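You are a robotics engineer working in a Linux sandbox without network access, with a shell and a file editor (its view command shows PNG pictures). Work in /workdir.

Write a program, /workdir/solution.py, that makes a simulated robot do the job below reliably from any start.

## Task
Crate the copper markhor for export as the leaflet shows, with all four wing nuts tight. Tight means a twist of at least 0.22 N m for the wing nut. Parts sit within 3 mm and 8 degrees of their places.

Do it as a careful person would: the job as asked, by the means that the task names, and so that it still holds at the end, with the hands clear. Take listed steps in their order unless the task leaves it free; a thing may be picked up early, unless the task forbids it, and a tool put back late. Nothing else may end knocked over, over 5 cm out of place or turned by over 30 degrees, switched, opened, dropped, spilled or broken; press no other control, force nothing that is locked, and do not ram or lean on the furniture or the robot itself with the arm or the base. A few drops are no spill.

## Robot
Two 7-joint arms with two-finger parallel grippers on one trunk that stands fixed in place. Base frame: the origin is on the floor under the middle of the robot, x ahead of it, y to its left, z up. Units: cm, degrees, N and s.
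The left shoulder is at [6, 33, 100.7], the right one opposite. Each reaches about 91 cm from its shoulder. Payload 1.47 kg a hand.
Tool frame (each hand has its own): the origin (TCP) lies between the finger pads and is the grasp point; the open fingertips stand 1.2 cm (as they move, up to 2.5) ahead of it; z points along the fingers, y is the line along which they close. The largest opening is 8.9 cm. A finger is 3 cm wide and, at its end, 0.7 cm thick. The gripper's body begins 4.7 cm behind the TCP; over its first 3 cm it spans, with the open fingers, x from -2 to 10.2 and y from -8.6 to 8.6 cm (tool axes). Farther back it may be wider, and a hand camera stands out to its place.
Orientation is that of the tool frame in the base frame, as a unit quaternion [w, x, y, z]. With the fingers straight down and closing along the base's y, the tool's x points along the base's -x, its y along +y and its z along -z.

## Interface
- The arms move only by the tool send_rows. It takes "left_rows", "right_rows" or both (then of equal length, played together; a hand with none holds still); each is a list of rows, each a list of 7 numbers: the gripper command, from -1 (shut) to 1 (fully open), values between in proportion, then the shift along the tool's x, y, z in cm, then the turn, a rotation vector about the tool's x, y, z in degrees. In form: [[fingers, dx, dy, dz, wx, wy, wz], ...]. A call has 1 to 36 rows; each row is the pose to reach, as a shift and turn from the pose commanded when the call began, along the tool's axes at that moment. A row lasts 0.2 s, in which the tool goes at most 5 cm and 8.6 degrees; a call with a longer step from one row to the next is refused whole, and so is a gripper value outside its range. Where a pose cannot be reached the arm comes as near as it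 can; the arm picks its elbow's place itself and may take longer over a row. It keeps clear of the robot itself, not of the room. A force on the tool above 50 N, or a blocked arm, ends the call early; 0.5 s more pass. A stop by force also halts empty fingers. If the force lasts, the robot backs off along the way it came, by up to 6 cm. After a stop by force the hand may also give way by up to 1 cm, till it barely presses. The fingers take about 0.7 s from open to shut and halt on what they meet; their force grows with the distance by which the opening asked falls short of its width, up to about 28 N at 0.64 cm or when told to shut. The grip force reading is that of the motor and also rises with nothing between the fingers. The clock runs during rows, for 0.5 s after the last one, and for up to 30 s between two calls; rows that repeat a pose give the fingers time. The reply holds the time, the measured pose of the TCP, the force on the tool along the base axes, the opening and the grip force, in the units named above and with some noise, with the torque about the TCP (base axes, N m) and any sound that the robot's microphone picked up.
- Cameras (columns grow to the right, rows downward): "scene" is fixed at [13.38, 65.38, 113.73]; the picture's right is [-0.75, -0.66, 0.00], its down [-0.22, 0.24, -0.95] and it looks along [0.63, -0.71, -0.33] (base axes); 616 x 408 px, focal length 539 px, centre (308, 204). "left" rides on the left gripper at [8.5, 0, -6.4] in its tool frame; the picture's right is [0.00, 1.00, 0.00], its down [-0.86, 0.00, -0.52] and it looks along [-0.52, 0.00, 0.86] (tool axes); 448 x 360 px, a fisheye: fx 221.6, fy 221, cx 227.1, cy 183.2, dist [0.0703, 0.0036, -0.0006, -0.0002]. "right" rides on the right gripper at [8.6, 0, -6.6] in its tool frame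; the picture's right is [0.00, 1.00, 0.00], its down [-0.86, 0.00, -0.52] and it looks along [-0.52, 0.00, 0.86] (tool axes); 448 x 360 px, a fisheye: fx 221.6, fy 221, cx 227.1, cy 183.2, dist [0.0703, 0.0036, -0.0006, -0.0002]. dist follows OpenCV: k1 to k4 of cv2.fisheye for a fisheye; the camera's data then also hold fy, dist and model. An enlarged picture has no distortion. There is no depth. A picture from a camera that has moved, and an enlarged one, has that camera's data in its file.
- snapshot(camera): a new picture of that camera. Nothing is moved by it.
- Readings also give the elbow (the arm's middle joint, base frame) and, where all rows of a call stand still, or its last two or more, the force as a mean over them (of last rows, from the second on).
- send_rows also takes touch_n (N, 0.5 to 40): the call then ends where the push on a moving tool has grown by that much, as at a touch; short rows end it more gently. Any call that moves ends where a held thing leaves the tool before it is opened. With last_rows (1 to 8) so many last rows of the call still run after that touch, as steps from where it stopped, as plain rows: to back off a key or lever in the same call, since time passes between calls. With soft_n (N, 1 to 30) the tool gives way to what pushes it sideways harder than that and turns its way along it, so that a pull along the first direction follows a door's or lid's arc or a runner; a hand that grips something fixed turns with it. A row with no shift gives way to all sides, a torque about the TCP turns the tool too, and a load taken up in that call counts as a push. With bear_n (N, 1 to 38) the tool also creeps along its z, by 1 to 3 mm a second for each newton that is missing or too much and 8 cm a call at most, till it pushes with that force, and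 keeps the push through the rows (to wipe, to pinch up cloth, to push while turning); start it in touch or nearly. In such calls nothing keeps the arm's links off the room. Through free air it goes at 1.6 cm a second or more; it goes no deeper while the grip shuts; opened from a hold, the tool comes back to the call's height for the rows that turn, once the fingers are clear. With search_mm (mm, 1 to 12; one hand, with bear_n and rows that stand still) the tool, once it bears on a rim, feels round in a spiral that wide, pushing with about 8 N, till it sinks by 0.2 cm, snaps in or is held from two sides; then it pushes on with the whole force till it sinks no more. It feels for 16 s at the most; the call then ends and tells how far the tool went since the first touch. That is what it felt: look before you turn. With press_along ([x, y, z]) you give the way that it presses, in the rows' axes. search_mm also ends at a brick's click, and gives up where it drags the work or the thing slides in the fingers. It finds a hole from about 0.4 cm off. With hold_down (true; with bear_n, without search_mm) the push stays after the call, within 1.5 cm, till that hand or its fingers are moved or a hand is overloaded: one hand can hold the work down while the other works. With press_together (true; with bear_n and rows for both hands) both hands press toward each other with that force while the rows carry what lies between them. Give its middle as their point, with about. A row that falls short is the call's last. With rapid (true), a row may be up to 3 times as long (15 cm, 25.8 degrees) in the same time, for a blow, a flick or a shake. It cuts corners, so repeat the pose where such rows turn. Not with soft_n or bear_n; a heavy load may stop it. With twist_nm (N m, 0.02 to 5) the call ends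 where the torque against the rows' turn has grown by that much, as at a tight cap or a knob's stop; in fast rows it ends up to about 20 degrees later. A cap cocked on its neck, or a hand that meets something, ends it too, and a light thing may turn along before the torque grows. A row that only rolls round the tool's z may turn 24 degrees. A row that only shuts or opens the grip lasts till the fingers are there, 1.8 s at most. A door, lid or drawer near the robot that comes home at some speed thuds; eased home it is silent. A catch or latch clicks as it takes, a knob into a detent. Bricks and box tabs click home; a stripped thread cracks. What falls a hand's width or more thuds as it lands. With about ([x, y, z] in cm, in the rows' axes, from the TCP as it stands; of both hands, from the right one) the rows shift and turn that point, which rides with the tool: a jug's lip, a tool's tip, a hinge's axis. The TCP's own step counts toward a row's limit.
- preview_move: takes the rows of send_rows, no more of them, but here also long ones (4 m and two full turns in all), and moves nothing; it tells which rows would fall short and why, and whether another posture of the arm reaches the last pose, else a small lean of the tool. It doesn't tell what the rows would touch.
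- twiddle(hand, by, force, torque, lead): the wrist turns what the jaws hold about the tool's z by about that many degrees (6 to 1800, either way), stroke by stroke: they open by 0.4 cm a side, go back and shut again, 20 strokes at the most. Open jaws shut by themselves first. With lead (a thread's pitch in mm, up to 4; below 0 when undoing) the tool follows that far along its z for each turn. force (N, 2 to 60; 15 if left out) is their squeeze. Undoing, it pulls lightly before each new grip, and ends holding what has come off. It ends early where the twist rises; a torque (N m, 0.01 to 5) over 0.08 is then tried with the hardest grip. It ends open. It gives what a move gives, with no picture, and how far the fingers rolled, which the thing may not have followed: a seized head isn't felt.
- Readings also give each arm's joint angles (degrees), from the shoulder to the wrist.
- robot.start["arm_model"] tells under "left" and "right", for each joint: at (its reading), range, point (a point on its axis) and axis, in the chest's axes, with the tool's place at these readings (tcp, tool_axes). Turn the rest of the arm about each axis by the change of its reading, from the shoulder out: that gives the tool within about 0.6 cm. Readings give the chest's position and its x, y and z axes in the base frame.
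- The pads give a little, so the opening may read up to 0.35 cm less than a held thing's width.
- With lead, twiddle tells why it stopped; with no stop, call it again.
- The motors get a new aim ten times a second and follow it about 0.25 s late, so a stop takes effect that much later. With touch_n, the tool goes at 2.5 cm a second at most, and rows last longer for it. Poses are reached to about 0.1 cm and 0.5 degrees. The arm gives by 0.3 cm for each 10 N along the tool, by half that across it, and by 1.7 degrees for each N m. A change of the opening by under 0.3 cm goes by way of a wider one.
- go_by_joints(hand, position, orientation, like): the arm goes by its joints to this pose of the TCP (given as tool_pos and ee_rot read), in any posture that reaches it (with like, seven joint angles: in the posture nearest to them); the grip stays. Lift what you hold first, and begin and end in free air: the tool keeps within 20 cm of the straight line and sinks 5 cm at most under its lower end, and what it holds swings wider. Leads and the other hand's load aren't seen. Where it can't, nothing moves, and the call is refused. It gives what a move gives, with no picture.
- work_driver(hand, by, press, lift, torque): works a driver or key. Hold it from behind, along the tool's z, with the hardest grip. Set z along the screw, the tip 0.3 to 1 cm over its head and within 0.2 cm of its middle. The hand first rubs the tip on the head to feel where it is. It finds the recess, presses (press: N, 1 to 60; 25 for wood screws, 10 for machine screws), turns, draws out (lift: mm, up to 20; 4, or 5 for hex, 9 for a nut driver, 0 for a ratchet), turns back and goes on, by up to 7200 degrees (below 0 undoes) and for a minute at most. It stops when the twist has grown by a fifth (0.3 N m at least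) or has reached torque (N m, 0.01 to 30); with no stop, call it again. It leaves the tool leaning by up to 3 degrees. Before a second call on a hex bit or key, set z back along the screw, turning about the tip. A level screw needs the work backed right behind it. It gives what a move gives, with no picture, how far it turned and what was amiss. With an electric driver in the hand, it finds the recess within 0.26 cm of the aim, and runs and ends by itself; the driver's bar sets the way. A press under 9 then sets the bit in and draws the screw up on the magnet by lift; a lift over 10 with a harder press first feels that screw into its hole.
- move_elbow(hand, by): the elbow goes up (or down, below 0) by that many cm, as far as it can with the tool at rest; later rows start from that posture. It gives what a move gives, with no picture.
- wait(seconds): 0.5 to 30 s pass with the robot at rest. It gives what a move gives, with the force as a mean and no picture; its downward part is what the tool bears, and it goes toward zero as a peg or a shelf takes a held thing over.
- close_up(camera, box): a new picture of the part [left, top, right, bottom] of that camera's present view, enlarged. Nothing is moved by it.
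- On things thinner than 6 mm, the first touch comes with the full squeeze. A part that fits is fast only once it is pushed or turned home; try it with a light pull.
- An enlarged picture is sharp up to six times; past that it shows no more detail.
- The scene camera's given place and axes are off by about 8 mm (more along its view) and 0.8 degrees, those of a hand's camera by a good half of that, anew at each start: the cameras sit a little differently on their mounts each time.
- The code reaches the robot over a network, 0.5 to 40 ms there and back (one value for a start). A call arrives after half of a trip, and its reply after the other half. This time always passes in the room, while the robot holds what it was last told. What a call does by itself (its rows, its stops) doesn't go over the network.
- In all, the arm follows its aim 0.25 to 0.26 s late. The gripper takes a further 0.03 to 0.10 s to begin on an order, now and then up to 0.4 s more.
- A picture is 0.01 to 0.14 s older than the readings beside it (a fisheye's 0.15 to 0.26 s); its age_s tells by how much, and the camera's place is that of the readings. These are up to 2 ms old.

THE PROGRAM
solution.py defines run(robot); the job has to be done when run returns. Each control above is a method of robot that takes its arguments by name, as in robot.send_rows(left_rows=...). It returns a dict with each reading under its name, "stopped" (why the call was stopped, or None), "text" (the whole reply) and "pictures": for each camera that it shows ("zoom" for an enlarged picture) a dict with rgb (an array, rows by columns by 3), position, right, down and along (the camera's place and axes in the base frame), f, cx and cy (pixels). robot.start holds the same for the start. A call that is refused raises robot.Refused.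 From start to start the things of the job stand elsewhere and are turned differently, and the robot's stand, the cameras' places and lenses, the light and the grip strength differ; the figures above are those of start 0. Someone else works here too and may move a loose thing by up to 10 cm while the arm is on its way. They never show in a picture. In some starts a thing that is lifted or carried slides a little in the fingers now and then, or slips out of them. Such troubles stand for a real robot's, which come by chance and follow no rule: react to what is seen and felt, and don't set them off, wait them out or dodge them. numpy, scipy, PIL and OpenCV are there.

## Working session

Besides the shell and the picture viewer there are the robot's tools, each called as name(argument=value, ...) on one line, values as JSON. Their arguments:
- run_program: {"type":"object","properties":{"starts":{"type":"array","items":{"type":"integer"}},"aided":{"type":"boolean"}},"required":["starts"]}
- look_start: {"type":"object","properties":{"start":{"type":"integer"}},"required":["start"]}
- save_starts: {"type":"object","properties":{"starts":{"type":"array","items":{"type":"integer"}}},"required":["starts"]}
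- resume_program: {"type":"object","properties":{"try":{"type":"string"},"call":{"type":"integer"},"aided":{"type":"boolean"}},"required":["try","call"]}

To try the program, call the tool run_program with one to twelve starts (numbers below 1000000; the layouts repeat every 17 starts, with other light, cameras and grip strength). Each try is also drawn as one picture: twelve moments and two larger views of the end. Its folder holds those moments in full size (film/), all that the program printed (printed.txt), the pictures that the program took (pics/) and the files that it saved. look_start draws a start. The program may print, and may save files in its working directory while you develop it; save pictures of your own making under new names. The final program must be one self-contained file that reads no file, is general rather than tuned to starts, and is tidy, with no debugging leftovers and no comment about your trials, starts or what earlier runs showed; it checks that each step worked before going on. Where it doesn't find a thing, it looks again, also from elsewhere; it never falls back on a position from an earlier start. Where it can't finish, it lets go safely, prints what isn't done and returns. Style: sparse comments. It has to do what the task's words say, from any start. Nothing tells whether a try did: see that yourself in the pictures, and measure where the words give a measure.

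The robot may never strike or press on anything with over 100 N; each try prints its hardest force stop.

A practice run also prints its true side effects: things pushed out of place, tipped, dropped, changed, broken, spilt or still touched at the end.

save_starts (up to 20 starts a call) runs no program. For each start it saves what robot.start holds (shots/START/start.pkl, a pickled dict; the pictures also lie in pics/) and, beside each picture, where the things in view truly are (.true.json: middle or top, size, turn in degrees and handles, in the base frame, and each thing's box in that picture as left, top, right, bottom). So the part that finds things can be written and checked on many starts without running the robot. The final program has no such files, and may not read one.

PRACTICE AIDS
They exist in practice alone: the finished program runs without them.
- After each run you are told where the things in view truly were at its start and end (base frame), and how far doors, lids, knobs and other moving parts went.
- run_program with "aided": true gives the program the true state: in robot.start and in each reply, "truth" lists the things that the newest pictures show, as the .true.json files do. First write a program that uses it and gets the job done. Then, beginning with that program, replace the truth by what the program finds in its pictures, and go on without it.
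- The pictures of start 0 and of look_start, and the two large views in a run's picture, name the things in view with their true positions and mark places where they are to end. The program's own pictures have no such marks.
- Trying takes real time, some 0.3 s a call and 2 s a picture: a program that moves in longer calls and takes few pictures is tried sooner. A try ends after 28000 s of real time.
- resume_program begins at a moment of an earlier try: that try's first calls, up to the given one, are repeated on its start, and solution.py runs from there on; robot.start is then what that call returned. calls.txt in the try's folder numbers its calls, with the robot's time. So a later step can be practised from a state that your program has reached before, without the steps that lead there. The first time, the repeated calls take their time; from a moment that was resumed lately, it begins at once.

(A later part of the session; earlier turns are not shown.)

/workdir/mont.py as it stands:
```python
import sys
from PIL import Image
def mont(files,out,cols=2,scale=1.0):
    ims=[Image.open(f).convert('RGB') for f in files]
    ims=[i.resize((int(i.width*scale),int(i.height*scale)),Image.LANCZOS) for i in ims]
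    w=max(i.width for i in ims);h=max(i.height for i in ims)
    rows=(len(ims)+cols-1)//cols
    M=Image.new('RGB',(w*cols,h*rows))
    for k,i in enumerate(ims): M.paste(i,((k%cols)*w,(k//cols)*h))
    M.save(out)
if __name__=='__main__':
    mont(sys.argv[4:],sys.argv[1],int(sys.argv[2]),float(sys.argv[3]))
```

View /workdir/tmp/a.png

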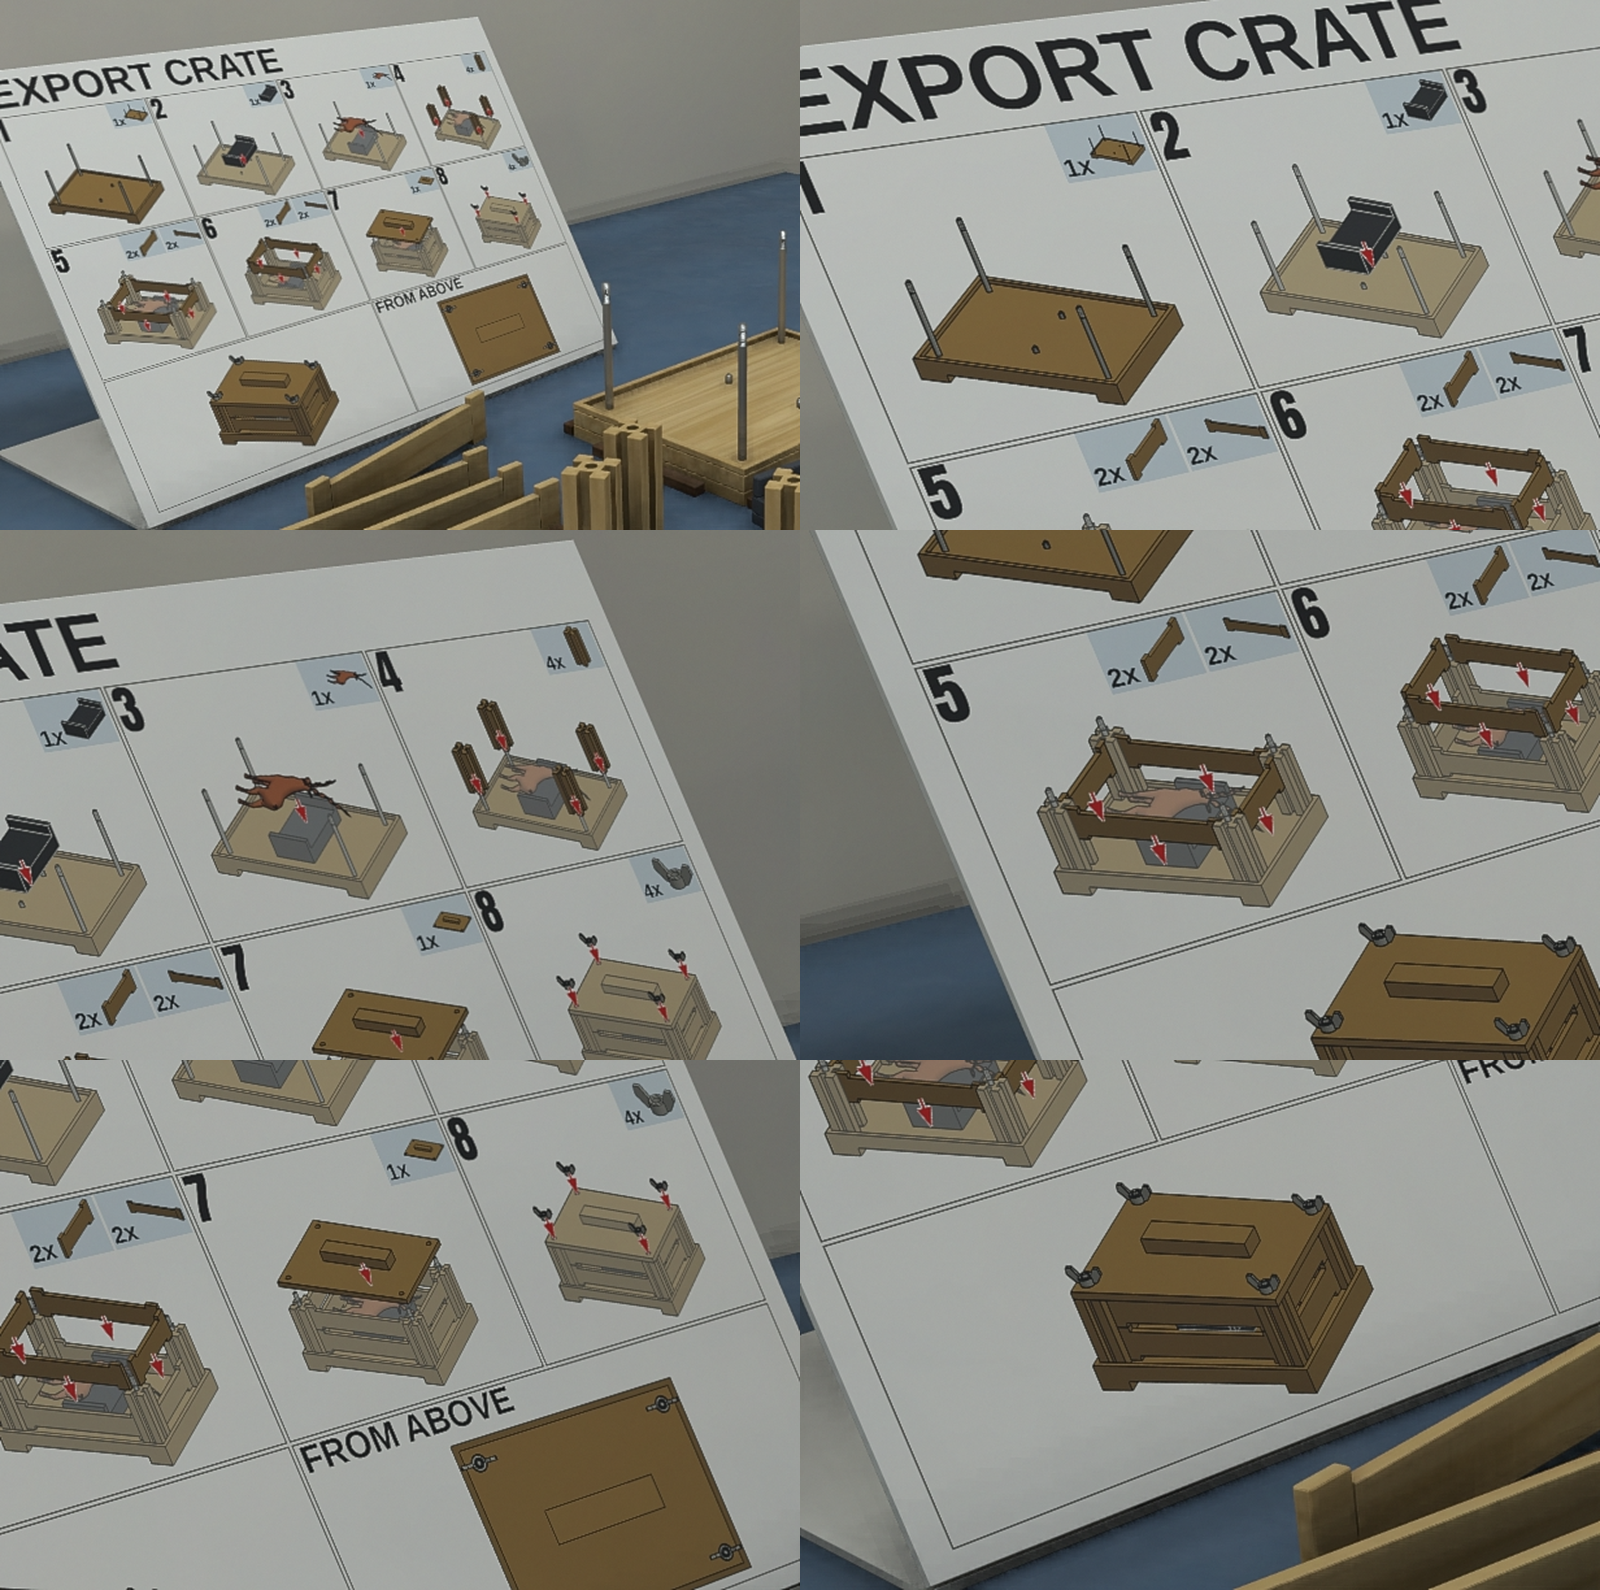

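View /workdir/tmp/b.png

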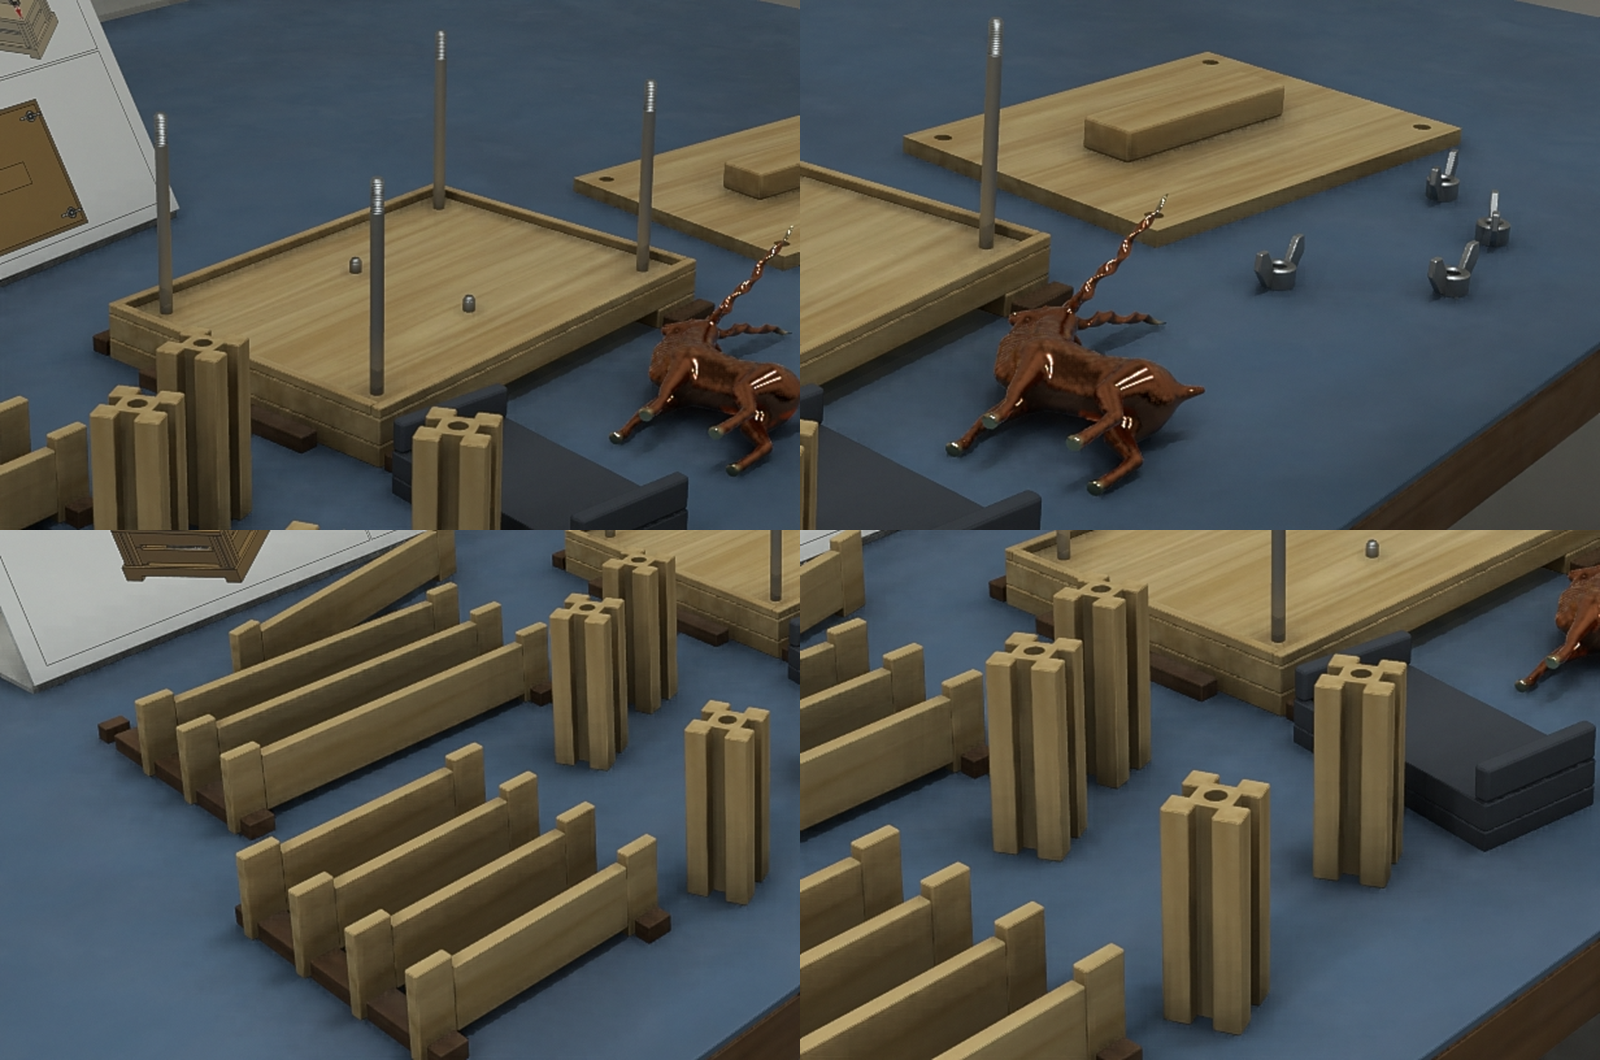

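```bash
cd /workdir; ls shots/1 shots/1/pics; python3 mont.py tmp/a.png 3 1.0 $(for i in 0 1 2 3 4 5 6 7 8; do echo shots/$i/pics/000_scene.png; done); python3 mont.py tmp/b.png 3 1.0 $(for i in 9 10 11 12 13 14 15 16; do echo shots/$i/pics/000_scene.png; done)
python3 - <<'EOF'
import json,pickle
for s in range(17):
    st=pickle.load(open(f'shots/{s}/start.pkl','rb'))
    T={}
    for c in ('scene','left','right'):
        for t in json.load(open(f'shots/{s}/pics/000_{c}.true.json'))['things']:
            T[(t['name'],tuple(t['centre']))]=t
    print(s,st['left_tool_pos'],st['right_tool_pos'],st['chest position'],st['pictures']['scene']['position'],st['pictures']['scene']['f'])
    by={}
    for (n,c),t in T.items(): by.setdefault(n,[]).append(t)
    for n,l in by.items():
        print('   ',n[:12],l[0]['size'],l[0]['foot_top_z'],' '.join(f"({t['centre'][0]},{t['centre'][1]},{t['yaw']:.0f})" for t in l))
EOF
```

```text
shots/1:
pics
start.pkl

shots/1/pics:
000_left.json
000_left.png
000_left.true.json
000_right.json
000_right.png
000_right.true.json
000_scene.json
000_scene.png
000_scene.true.json
0 [40.37, 22.64, 109.52] [45.06, -10.56, 100.0] [-0.01, 0.01, 100.7] [ 13.38  65.38 113.73] 539.4
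    foam bed [5.6, 10.8, 3.3] [74.0, 77.3] (59.7,5.6,-99)
    copper markh [8.6, 5.9, 14.9] [72.1, 79.8] (60.2,-9.6,9)
    grooved post [2.6, 2.6, 7.4] [74.0, 81.4] (55.4,22.3,-68) (67.2,19.1,-64) (69.4,13.8,-74) (57.6,12.8,-64)
    long slat [17.3, 0.6, 3.7] [74.0, 77.7] (73.5,25.0,-90) (77.0,25.0,-90) (80.5,25.0,-90) (86.1,18.8,-73)
    short slat [11.3, 0.6, 3.7] [74.0, 77.7] (56.0,31.5,-90) (59.5,31.5,-90) (63.0,31.5,-90) (66.5,31.5,-90)
    crate lid [21.4, 15.4, 2.4] [74.0, 76.4] (72.8,-35.5,-99)
    wing nut [3.4, 1.4, 1.8] [74.0, 75.8] (61.1,-23.6,-92)
1 [41.78, 19.88, 107.76] [43.32, -16.33, 105.28] [-0.01, -0.0, 100.71] [ 17.05 -76.46 125.16] 526.2
    foam bed [5.6, 10.8, 3.3] [74.0, 77.3] (58.2,3.6,-89)
    copper markh [8.6, 5.9, 14.9] [72.1, 79.8] (56.1,-9.0,2)
    grooved post [2.6, 2.6, 7.4] [74.0, 81.4] (57.6,18.8,-113) (69.0,14.6,-87) (66.4,19.5,-51) (58.3,11.1,-65)
    long slat [17.3, 0.6, 3.7] [74.0, 77.7] (72.3,28.1,-82) (77.0,25.0,-90) (80.5,25.0,-90) (84.0,25.0,-90)
    short slat [11.3, 0.6, 3.7] [74.0, 77.7] (56.0,31.5,-90) (59.5,31.5,-90) (63.0,31.5,-90) (66.5,31.5,-90)
    crate lid [21.4, 15.4, 2.4] [74.0, 76.4] (75.1,-32.7,-114)
    wing nut [3.4, 1.4, 1.8] [74.0, 75.8] (55.7,-25.4,-124)
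2 [41.92, 19.63, 107.16] [43.27, -16.49, 104.63] [-0.02, 0.02, 100.72] [ 48.58  79.4  124.5 ] 474.2
    foam bed [5.6, 10.8, 3.3] [74.0, 77.3] (57.6,9.3,-81)
    copper markh [8.6, 5.9, 14.9] [72.1, 79.8] (57.7,-10.9,6)
    grooved post [2.6, 2.6, 7.4] [74.0, 81.4] (55.4,21.6,-116) (71.6,10.8,-86) (69.8,16.3,-67) (63.6,19.0,-121)
    long slat [17.3, 0.6, 3.7] [74.0, 77.7] (73.5,25.0,-90) (77.0,25.0,-90) (80.5,25.0,-90) (84.0,25.0,-90)
    short slat [11.3, 0.6, 3.7] [74.0, 77.7] (56.0,31.5,-90) (59.5,31.5,-90) (63.0,31.5,-90) (66.5,31.5,-90)
    crate lid [21.4, 15.4, 2.4] [74.0, 76.4] (77.3,-30.7,-71)
    wing nut [3.4, 1.4, 1.8] [74.0, 75.8] (59.8,-22.5,-85)
3 [40.34, 22.69, 109.52] [38.3, -8.09, 109.12] [-0.01, -0.01, 100.69] [ 21.95  73.89 111.78] 542.3
    foam bed [5.6, 10.8, 3.3] [74.0, 77.3] (58.9,4.8,-93)
    copper markh [8.6, 5.9, 14.9] [72.1, 79.8] (59.9,-8.1,0)
    grooved post [2.6, 2.6, 7.4] [74.0, 81.4] (55.9,20.4,-98) (62.3,19.8,-122) (54.2,14.6,-51) (62.8,11.0,-103)
    long slat [17.3, 0.6, 3.7] [74.0, 77.7] (69.7,19.8,-90) (86.6,16.3,-90) (76.7,28.7,-95) (91.0,18.0,-105)
    short slat [11.3, 0.6, 3.7] [74.0, 77.7] (56.0,31.5,-90) (59.5,31.5,-90) (63.0,31.5,-90) (66.5,31.5,-90)
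    crate lid [21.4, 15.4, 2.4] [74.0, 76.4] (86.8,-31.3,-88)
    wing nut [3.4, 1.4, 1.8] [74.0, 75.8] (71.3,-20.6,-102)
4 [41.59, 20.3, 109.01] [44.55, -12.55, 98.59] [0.02, 0.02, 100.7] [ 41.78  79.6  110.03] 508.1
    foam bed [5.6, 10.8, 3.3] [74.0, 77.3] (56.7,8.8,-85)
    copper markh [8.6, 5.9, 14.9] [72.1, 79.8] (55.9,-10.6,-1)
    grooved post [2.6, 2.6, 7.4] [74.0, 81.4] (56.3,19.8,-80) (63.1,22.5,-107) (70.0,11.5,-121) (65.3,17.0,-82)
    long slat [17.3, 0.6, 3.7] [74.0, 77.7] (71.3,27.9,-77) (90.6,12.7,-114) (77.5,27.2,-85) (84.1,23.9,-90)
    short slat [11.3, 0.6, 3.7] [74.0, 77.7] (56.0,31.5,-90) (59.5,31.5,-90) (63.0,31.5,-90) (66.5,31.5,-90)
    crate lid [21.4, 15.4, 2.4] [74.0, 76.4] (74.0,-33.8,-95)
    wing nut [3.4, 1.4, 1.8] [74.0, 75.8] (57.0,-26.5,-93)
5 [39.73, 23.71, 106.89] [44.43, -12.93, 106.06] [0.01, 0.01, 100.7] [ -0.28  62.77 114.3 ] 560.5
    foam bed [5.6, 10.8, 3.3] [74.0, 77.3] (57.2,6.2,-102)
    copper markh [8.6, 5.9, 14.9] [72.1, 79.8] (57.0,-11.3,11)
    grooved post [2.6, 2.6, 7.4] [74.0, 81.4] (55.2,21.8,-93) (63.1,19.2,-105) (54.9,17.4,-103) (72.9,10.2,-95)
    long slat [17.3, 0.6, 3.7] [74.0, 77.7] (71.8,22.0,-111) (77.0,25.0,-90) (80.5,25.0,-90) (84.0,25.0,-90)
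    short slat [11.3, 0.6, 3.7] [74.0, 77.7] (56.0,31.5,-90) (59.5,31.5,-90) (63.0,31.5,-90) (66.5,31.5,-90)
    crate lid [21.4, 15.4, 2.4] [74.0, 76.4] (76.1,-31.5,-84)
    wing nut [3.4, 1.4, 1.8] [74.0, 75.8] (63.5,-26.0,-71)
6 [40.77, 21.88, 106.12] [37.85, -10.03, 106.59] [-0.01, 0.01, 100.68] [ 36.51  79.2  125.12] 499.1
    foam bed [5.6, 10.8, 3.3] [74.0, 77.3] (57.8,5.7,-85)
    copper markh [8.6, 5.9, 14.9] [72.1, 79.8] (59.3,-12.6,8)
    grooved post [2.6, 2.6, 7.4] [74.0, 81.4] (53.8,18.7,-113) (52.6,13.8,-78) (68.5,19.8,-98) (66.0,13.4,-87)
    long slat [17.3, 0.6, 3.7] [74.0, 77.7] (72.0,22.5,-91) (87.9,24.6,-83) (76.3,26.8,-96) (92.5,24.2,-100)
    short slat [11.3, 0.6, 3.7] [74.0, 77.7] (56.0,31.5,-90) (59.5,31.5,-90) (63.0,31.5,-90) (66.5,31.5,-90)
    crate lid [21.4, 15.4, 2.4] [74.0, 76.4] (73.4,-37.1,-96)
    wing nut [3.4, 1.4, 1.8] [74.0, 75.8] (58.7,-26.1,-63)
7 [41.46, 20.61, 103.81] [45.03, -10.65, 100.12] [0.01, -0.01, 100.7] [ -1.78 101.26 114.75] 560.5
    foam bed [5.6, 10.8, 3.3] [74.0, 77.3] (57.3,2.9,-102)
    copper markh [8.6, 5.9, 14.9] [72.1, 79.8] (59.5,-12.2,-10)
    grooved post [2.6, 2.6, 7.4] [74.0, 81.4] (55.6,20.3,-108) (71.7,10.3,-105) (53.1,15.0,-85) (65.8,11.1,-85)
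    long slat [17.3, 0.6, 3.7] [74.0, 77.7] (71.4,22.5,-105) (77.0,25.0,-90) (80.1,20.3,-83) (84.0,25.0,-90)
    short slat [11.3, 0.6, 3.7] [74.0, 77.7] (56.0,31.5,-90) (59.5,31.5,-90) (63.0,31.5,-90) (66.5,31.5,-90)
    crate lid [21.4, 15.4, 2.4] [74.0, 76.4] (77.7,-34.8,-83)
    wing nut [3.4, 1.4, 1.8] [74.0, 75.8] (54.5,-25.5,-56)
8 [42.16, 19.08, 107.18] [43.36, -16.2, 103.31] [0.01, 0.0, 100.69] [ 28.84  74.93 126.57] 497.3
    foam bed [5.6, 10.8, 3.3] [74.0, 77.3] (59.2,3.9,-91)
    copper markh [8.6, 5.9, 14.9] [72.1, 79.8] (57.3,-9.5,-5)
    grooved post [2.6, 2.6, 7.4] [74.0, 81.4] (56.5,21.6,-118) (72.3,11.8,-90) (54.8,15.3,-101) (65.1,13.6,-68)
    long slat [17.3, 0.6, 3.7] [74.0, 77.7] (72.4,23.6,-103) (77.0,25.0,-90) (80.5,25.0,-90) (86.3,29.3,-88)
    short slat [11.3, 0.6, 3.7] [74.0, 77.7] (56.0,31.5,-90) (59.5,31.5,-90) (63.0,31.5,-90) (66.5,31.5,-90)
    crate lid [21.4, 15.4, 2.4] [74.0, 76.4] (72.6,-35.6,-93)
    wing nut [3.4, 1.4, 1.8] [74.0, 75.8] (57.7,-27.8,-101)
9 [41.18, 21.08, 106.92] [44.16, -13.8, 106.06] [-0.0, 0.02, 100.7] [ 19.28  65.45 120.41] 489.4
    foam bed [5.6, 10.8, 3.3] [74.0, 77.3] (59.6,2.9,-87)
    copper markh [8.6, 5.9, 14.9] [72.1, 79.8] (58.1,-11.2,16)
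    grooved post [2.6, 2.6, 7.4] [74.0, 81.4] (53.7,20.0,-95) (69.2,16.1,-88) (63.1,19.9,-116) (68.9,9.7,-57)
    long slat [17.3, 0.6, 3.7] [74.0, 77.7] (73.5,25.0,-90) (70.1,29.5,-86) (80.5,25.0,-90) (83.7,20.2,-84)
    short slat [11.3, 0.6, 3.7] [74.0, 77.7] (56.0,31.5,-90) (59.5,31.5,-90) (63.0,31.5,-90) (66.5,31.5,-90)
    crate lid [21.4, 15.4, 2.4] [74.0, 76.4] (78.2,-33.3,-116)
    wing nut [3.4, 1.4, 1.8] [74.0, 75.8] (55.0,-23.2,-81)
10 [41.96, 19.53, 101.9] [45.09, -10.39, 100.24] [0.01, 0.0, 100.69] [ 47.95  84.01 126.15] 509.3
    foam bed [5.6, 10.8, 3.3] [74.0, 77.3] (58.7,7.0,-86)
    copper markh [8.6, 5.9, 14.9] [72.1, 79.8] (58.6,-10.1,20)
    grooved post [2.6, 2.6, 7.4] [74.0, 81.4] (55.8,18.6,-84) (73.1,10.3,-112) (54.2,13.5,-76) (67.3,13.8,-80)
    long slat [17.3, 0.6, 3.7] [74.0, 77.7] (71.7,27.8,-69) (77.0,25.0,-90) (80.5,25.0,-90) (85.7,28.0,-93)
    short slat [11.3, 0.6, 3.7] [74.0, 77.7] (56.0,31.5,-90) (59.5,31.5,-90) (63.0,31.5,-90) (66.5,31.5,-90)
    crate lid [21.4, 15.4, 2.4] [74.0, 76.4] (76.9,-35.2,-113)
    wing nut [3.4, 1.4, 1.8] [74.0, 75.8] (58.0,-23.7,-95)
11 [41.85, 19.73, 106.68] [44.18, -13.76, 101.32] [-0.02, -0.01, 100.7] [ 29.43 110.72 143.72] 560.5
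    foam bed [5.6, 10.8, 3.3] [74.0, 77.3] (58.2,2.5,-71)
    copper markh [8.6, 5.9, 14.9] [72.1, 79.8] (59.8,-14.1,5)
    grooved post [2.6, 2.6, 7.4] [74.0, 81.4] (57.0,18.5,-109) (71.1,13.3,-99) (68.0,19.0,-63) (58.3,11.2,-102)
    long slat [17.3, 0.6, 3.7] [74.0, 77.7] (73.5,25.0,-90) (77.1,28.9,-89) (87.3,25.5,-86) (84.0,25.0,-90)
    short slat [11.3, 0.6, 3.7] [74.0, 77.7] (56.0,31.5,-90) (59.5,31.5,-90) (63.0,31.5,-90) (66.5,31.5,-90)
    crate lid [21.4, 15.4, 2.4] [74.0, 76.4] (74.4,-40.0,-88)
    wing nut [3.4, 1.4, 1.8] [74.0, 75.8] (57.6,-25.8,-69)
12 [43.78, 30.58, 101.16] [44.24, -13.63, 106.45] [0.01, 0.01, 100.7] [ 11.15  70.24 109.03] 560.5
    foam bed [5.6, 10.8, 3.3] [74.0, 77.3] (58.4,5.4,-85)
    copper markh [8.6, 5.9, 14.9] [72.1, 79.8] (56.2,-7.9,0)
    grooved post [2.6, 2.6, 7.4] [74.0, 81.4] (52.4,15.0,-85) (71.9,12.8,-82) (65.8,19.2,-106) (65.6,12.4,-97)
    long slat [17.3, 0.6, 3.7] [74.0, 77.7] (70.4,24.5,-95) (77.0,25.0,-90) (80.5,25.0,-90) (83.9,28.6,-91)
    short slat [11.3, 0.6, 3.7] [74.0, 77.7] (56.0,31.5,-90) (59.5,31.5,-90) (63.0,31.5,-90) (66.5,31.5,-90)
    crate lid [21.4, 15.4, 2.4] [74.0, 76.4] (77.8,-30.5,-70)
    wing nut [3.4, 1.4, 1.8] [74.0, 75.8] (57.0,-25.5,-115)
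13 [41.41, 20.71, 108.49] [43.86, -14.73, 100.8] [0.01, 0.0, 100.69] [ 71.34  87.88 109.2 ] 490.4
    foam bed [5.6, 10.8, 3.3] [74.0, 77.3] (59.3,4.4,-74)
    copper markh [8.6, 5.9, 14.9] [72.1, 79.8] (59.2,-14.0,6)
    grooved post [2.6, 2.6, 7.4] [74.0, 81.4] (52.4,19.0,-89) (69.3,11.5,-110) (63.5,19.3,-97) (68.7,18.0,-100)
    long slat [17.3, 0.6, 3.7] [74.0, 77.7] (73.9,27.1,-86) (88.0,27.1,-81) (76.9,30.3,-91) (84.0,25.0,-90)
    short slat [11.3, 0.6, 3.7] [74.0, 77.7] (56.0,31.5,-90) (59.5,31.5,-90) (63.0,31.5,-90) (66.5,31.5,-90)
    crate lid [21.4, 15.4, 2.4] [74.0, 76.4] (76.8,-38.2,-106)
    wing nut [3.4, 1.4, 1.8] [74.0, 75.8] (57.8,-25.9,-64)
14 [47.17, 30.83, 101.11] [43.66, -15.36, 99.39] [0.0, 0.0, 100.69] [ 48.99  78.38 121.31] 464.7
    foam bed [5.6, 10.8, 3.3] [74.0, 77.3] (60.2,4.8,-88)
    copper markh [8.6, 5.9, 14.9] [72.1, 79.8] (60.1,-8.1,-5)
    grooved post [2.6, 2.6, 7.4] [74.0, 81.4] (57.9,20.2,-84) (73.0,9.5,-97) (66.9,20.8,-75) (58.7,14.3,-109)
    long slat [17.3, 0.6, 3.7] [74.0, 77.7] (72.4,21.2,-103) (77.0,25.0,-90) (86.3,23.5,-90) (84.0,25.0,-90)
    short slat [11.3, 0.6, 3.7] [74.0, 77.7] (56.0,31.5,-90) (59.5,31.5,-90) (63.0,31.5,-90) (66.5,31.5,-90)
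    crate lid [21.4, 15.4, 2.4] [74.0, 76.4] (71.5,-33.5,-92)
    wing nut [3.4, 1.4, 1.8] [74.0, 75.8] (60.2,-26.3,-78)
15 [45.88, 27.11, 104.38] [43.7, -15.23, 100.85] [-0.0, -0.0, 100.7] [ 20.27  74.58 125.25] 536.3
    foam bed [5.6, 10.8, 3.3] [74.0, 77.3] (57.6,3.3,-72)
    copper markh [8.6, 5.9, 14.9] [72.1, 79.8] (58.4,-13.5,0)
    grooved post [2.6, 2.6, 7.4] [74.0, 81.4] (53.5,20.0,-111) (68.5,12.4,-110) (61.9,19.1,-107) (58.2,13.9,-107)
    long slat [17.3, 0.6, 3.7] [74.0, 77.7] (70.1,24.8,-89) (72.9,28.1,-93) (80.2,22.3,-87) (84.1,26.6,-88)
    short slat [11.3, 0.6, 3.7] [74.0, 77.7] (56.0,31.5,-90) (59.5,31.5,-90) (63.0,31.5,-90) (66.5,31.5,-90)
    crate lid [21.4, 15.4, 2.4] [74.0, 76.4] (73.8,-31.7,-84)
    wing nut [3.4, 1.4, 1.8] [74.0, 75.8] (58.6,-25.0,-58)
16 [56.87, 31.68, 98.98] [36.2, -14.93, 108.33] [0.01, 0.01, 100.72] [ 50.63  83.22 110.37] 520.6
    foam bed [5.6, 10.8, 3.3] [74.0, 77.3] (57.0,6.3,-84)
    copper markh [8.6, 5.9, 14.9] [72.1, 79.8] (57.0,-7.6,2)
    grooved post [2.6, 2.6, 7.4] [74.0, 81.4] (57.3,20.9,-87) (69.3,15.3,-78) (56.9,12.5,-91) (63.1,14.6,-104)
    long slat [17.3, 0.6, 3.7] [74.0, 77.7] (73.5,25.0,-90) (77.0,25.0,-90) (90.0,22.1,-106) (84.0,25.0,-90)
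    short slat [11.3, 0.6, 3.7] [74.0, 77.7] (56.0,31.5,-90) (59.5,31.5,-90) (63.0,31.5,-90) (66.5,31.5,-90)
    crate lid [21.4, 15.4, 2.4] [74.0, 76.4] (76.9,-37.1,-66)
    wing nut [3.4, 1.4, 1.8] [74.0, 75.8] (59.7,-24.0,-75)
```

View /workdir/tmp/a.png

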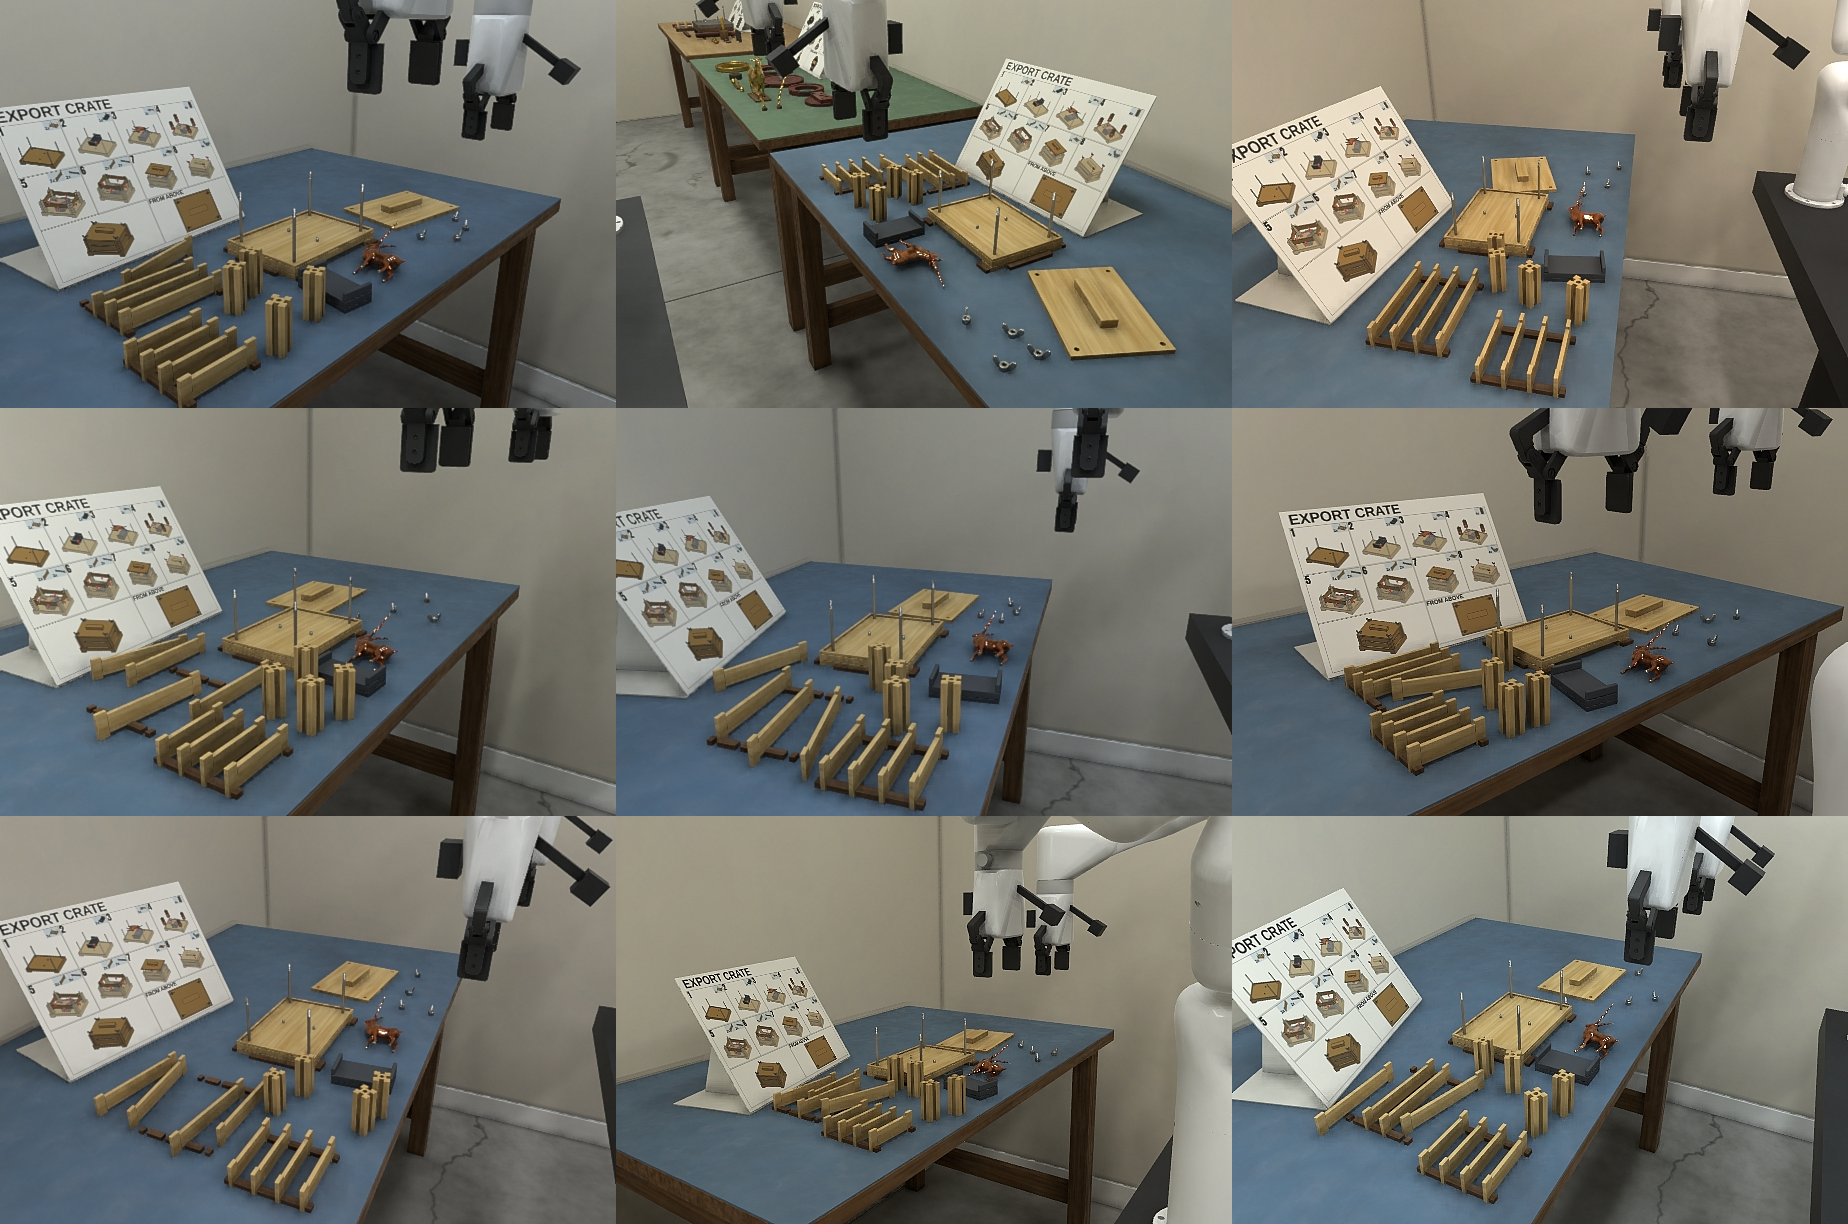

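View /workdir/tmp/b.png

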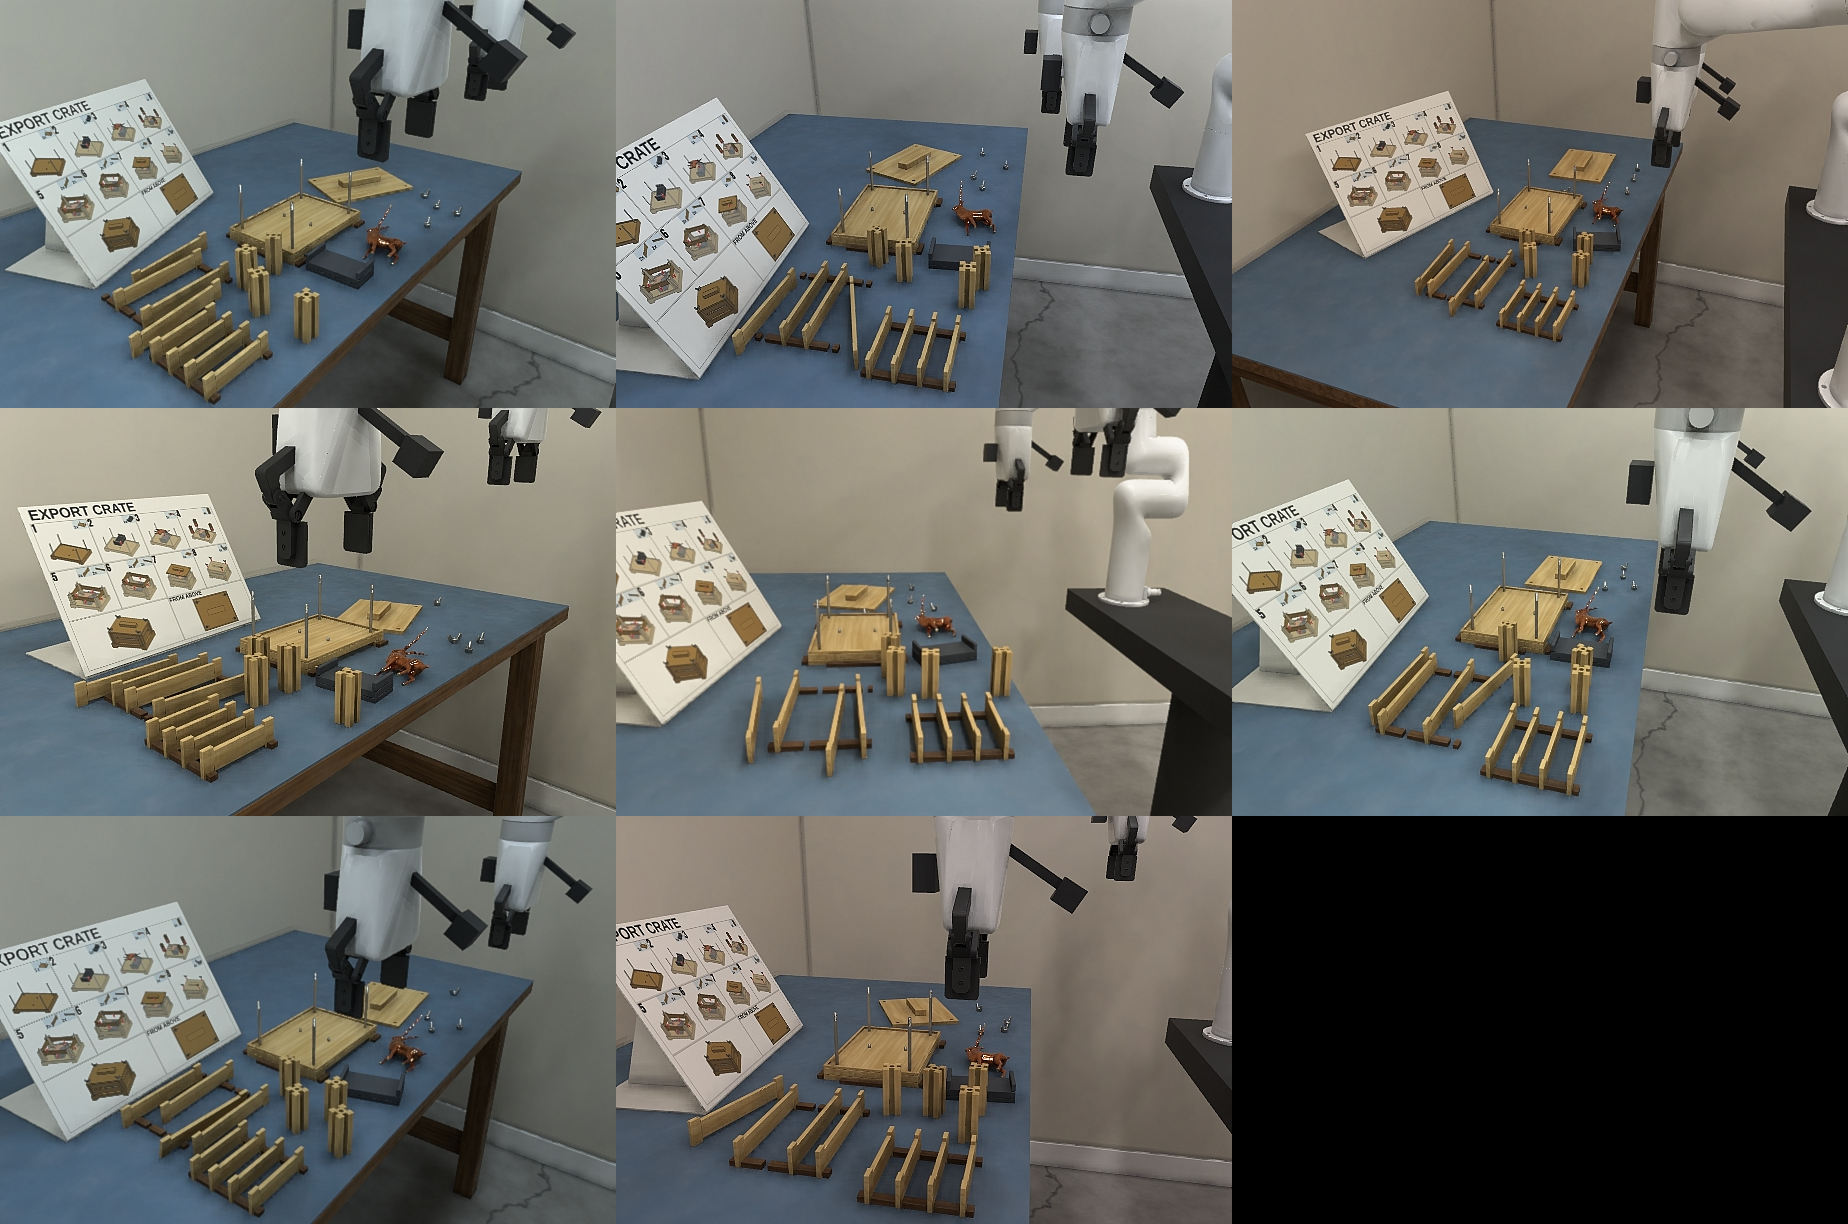

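look_start(start=2)

```text
clock: 0.0
left_tool_pos: [41.92, 19.63, 107.16]
left_ee_rot: [0.0, 0.0, 1.0, 0.0]
left_contact_force: [0.2, -0.9, 0.6]
left_wrist_torque: [0.0, -0.04, -0.01]
left_gripper_width: 8.89
left_gripper_force: 0.0
left_joint angles: [38.2, -19.3, -14.8, 118.5, -4.9, 80.2, -155.0]
left_elbow: [3.06, 37.02, 130.15]
right_tool_pos: [43.27, -16.49, 104.63]
right_ee_rot: [0.001, 0.0, 1.0, 0.0]
right_contact_force: [0.0, -0.3, -0.1]
right_wrist_torque: [-0.02, 0.01, -0.01]
right_gripper_width: 8.87
right_gripper_force: 0.1
right_joint angles: [85.3, -24.4, -50.9, 117.8, -19.2, 78.8, -139.1]
right_elbow: [9.37, -42.55, 128.62]
chest position: [-0.02, 0.02, 100.72]
chest axes: [[1.0, 0.0, 0.0], [0.0, 1.0, 0.0], [0.0, 0.0, 1.0]]
pictures: runs/003_start2/pics/000_scene.png, runs/003_start2/pics/000_right.png, runs/003_start2/pics/000_left.png
```

```bash
cd /workdir; python3 - <<'EOF'
import json,numpy as np
c=json.load(open('runs/001_start0/pics/007_zoom.json'));print(c)
def ray(c,u,v):
    return np.array(c['along'])+np.array(c['right'])*(u-c['cx'])/c['f']+np.array(c['down'])*(v-c['cy'])/c['f']
for name,(u,v) in dict(a=(166,312),b=(377,392),c=(643,270),d=(439,207),p1=(356,272),p2=(469,311)).items():
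    d=ray(c,u/1.3,v/1.3);p=np.array(c['position'])
    for z in (76,76.5): print(name,(p+d*(z-p[2])/d[2]).round(1),end=' ')
    print()
EOF
```

```text
{'position': [13.38, 65.38, 113.73], 'right': [-0.7484, -0.6632, 0.0], 'down': [-0.2156, 0.2433, -0.9457], 'along': [0.6272, -0.7078, -0.3251], 'f': 1661.4, 'cx': 332.6, 'cy': 123.9, 'age_s': 0.047}
a [81.3  6.6 76. ] a [80.4  7.4 76.5] 
b [68.6  6.5 76. ] b [67.8  7.3 76.5] 
c [ 68.4 -11.6  76. ] c [ 67.6 -10.5  76.5] 
d [ 81.2 -11.6  76. ] d [ 80.3 -10.6  76.5] 
p1 [78.3 -2.5 76. ] p1 [77.4 -1.6 76.5] 
p2 [71.3 -2.4 76. ] p2 [70.5 -1.5 76.5] 
```

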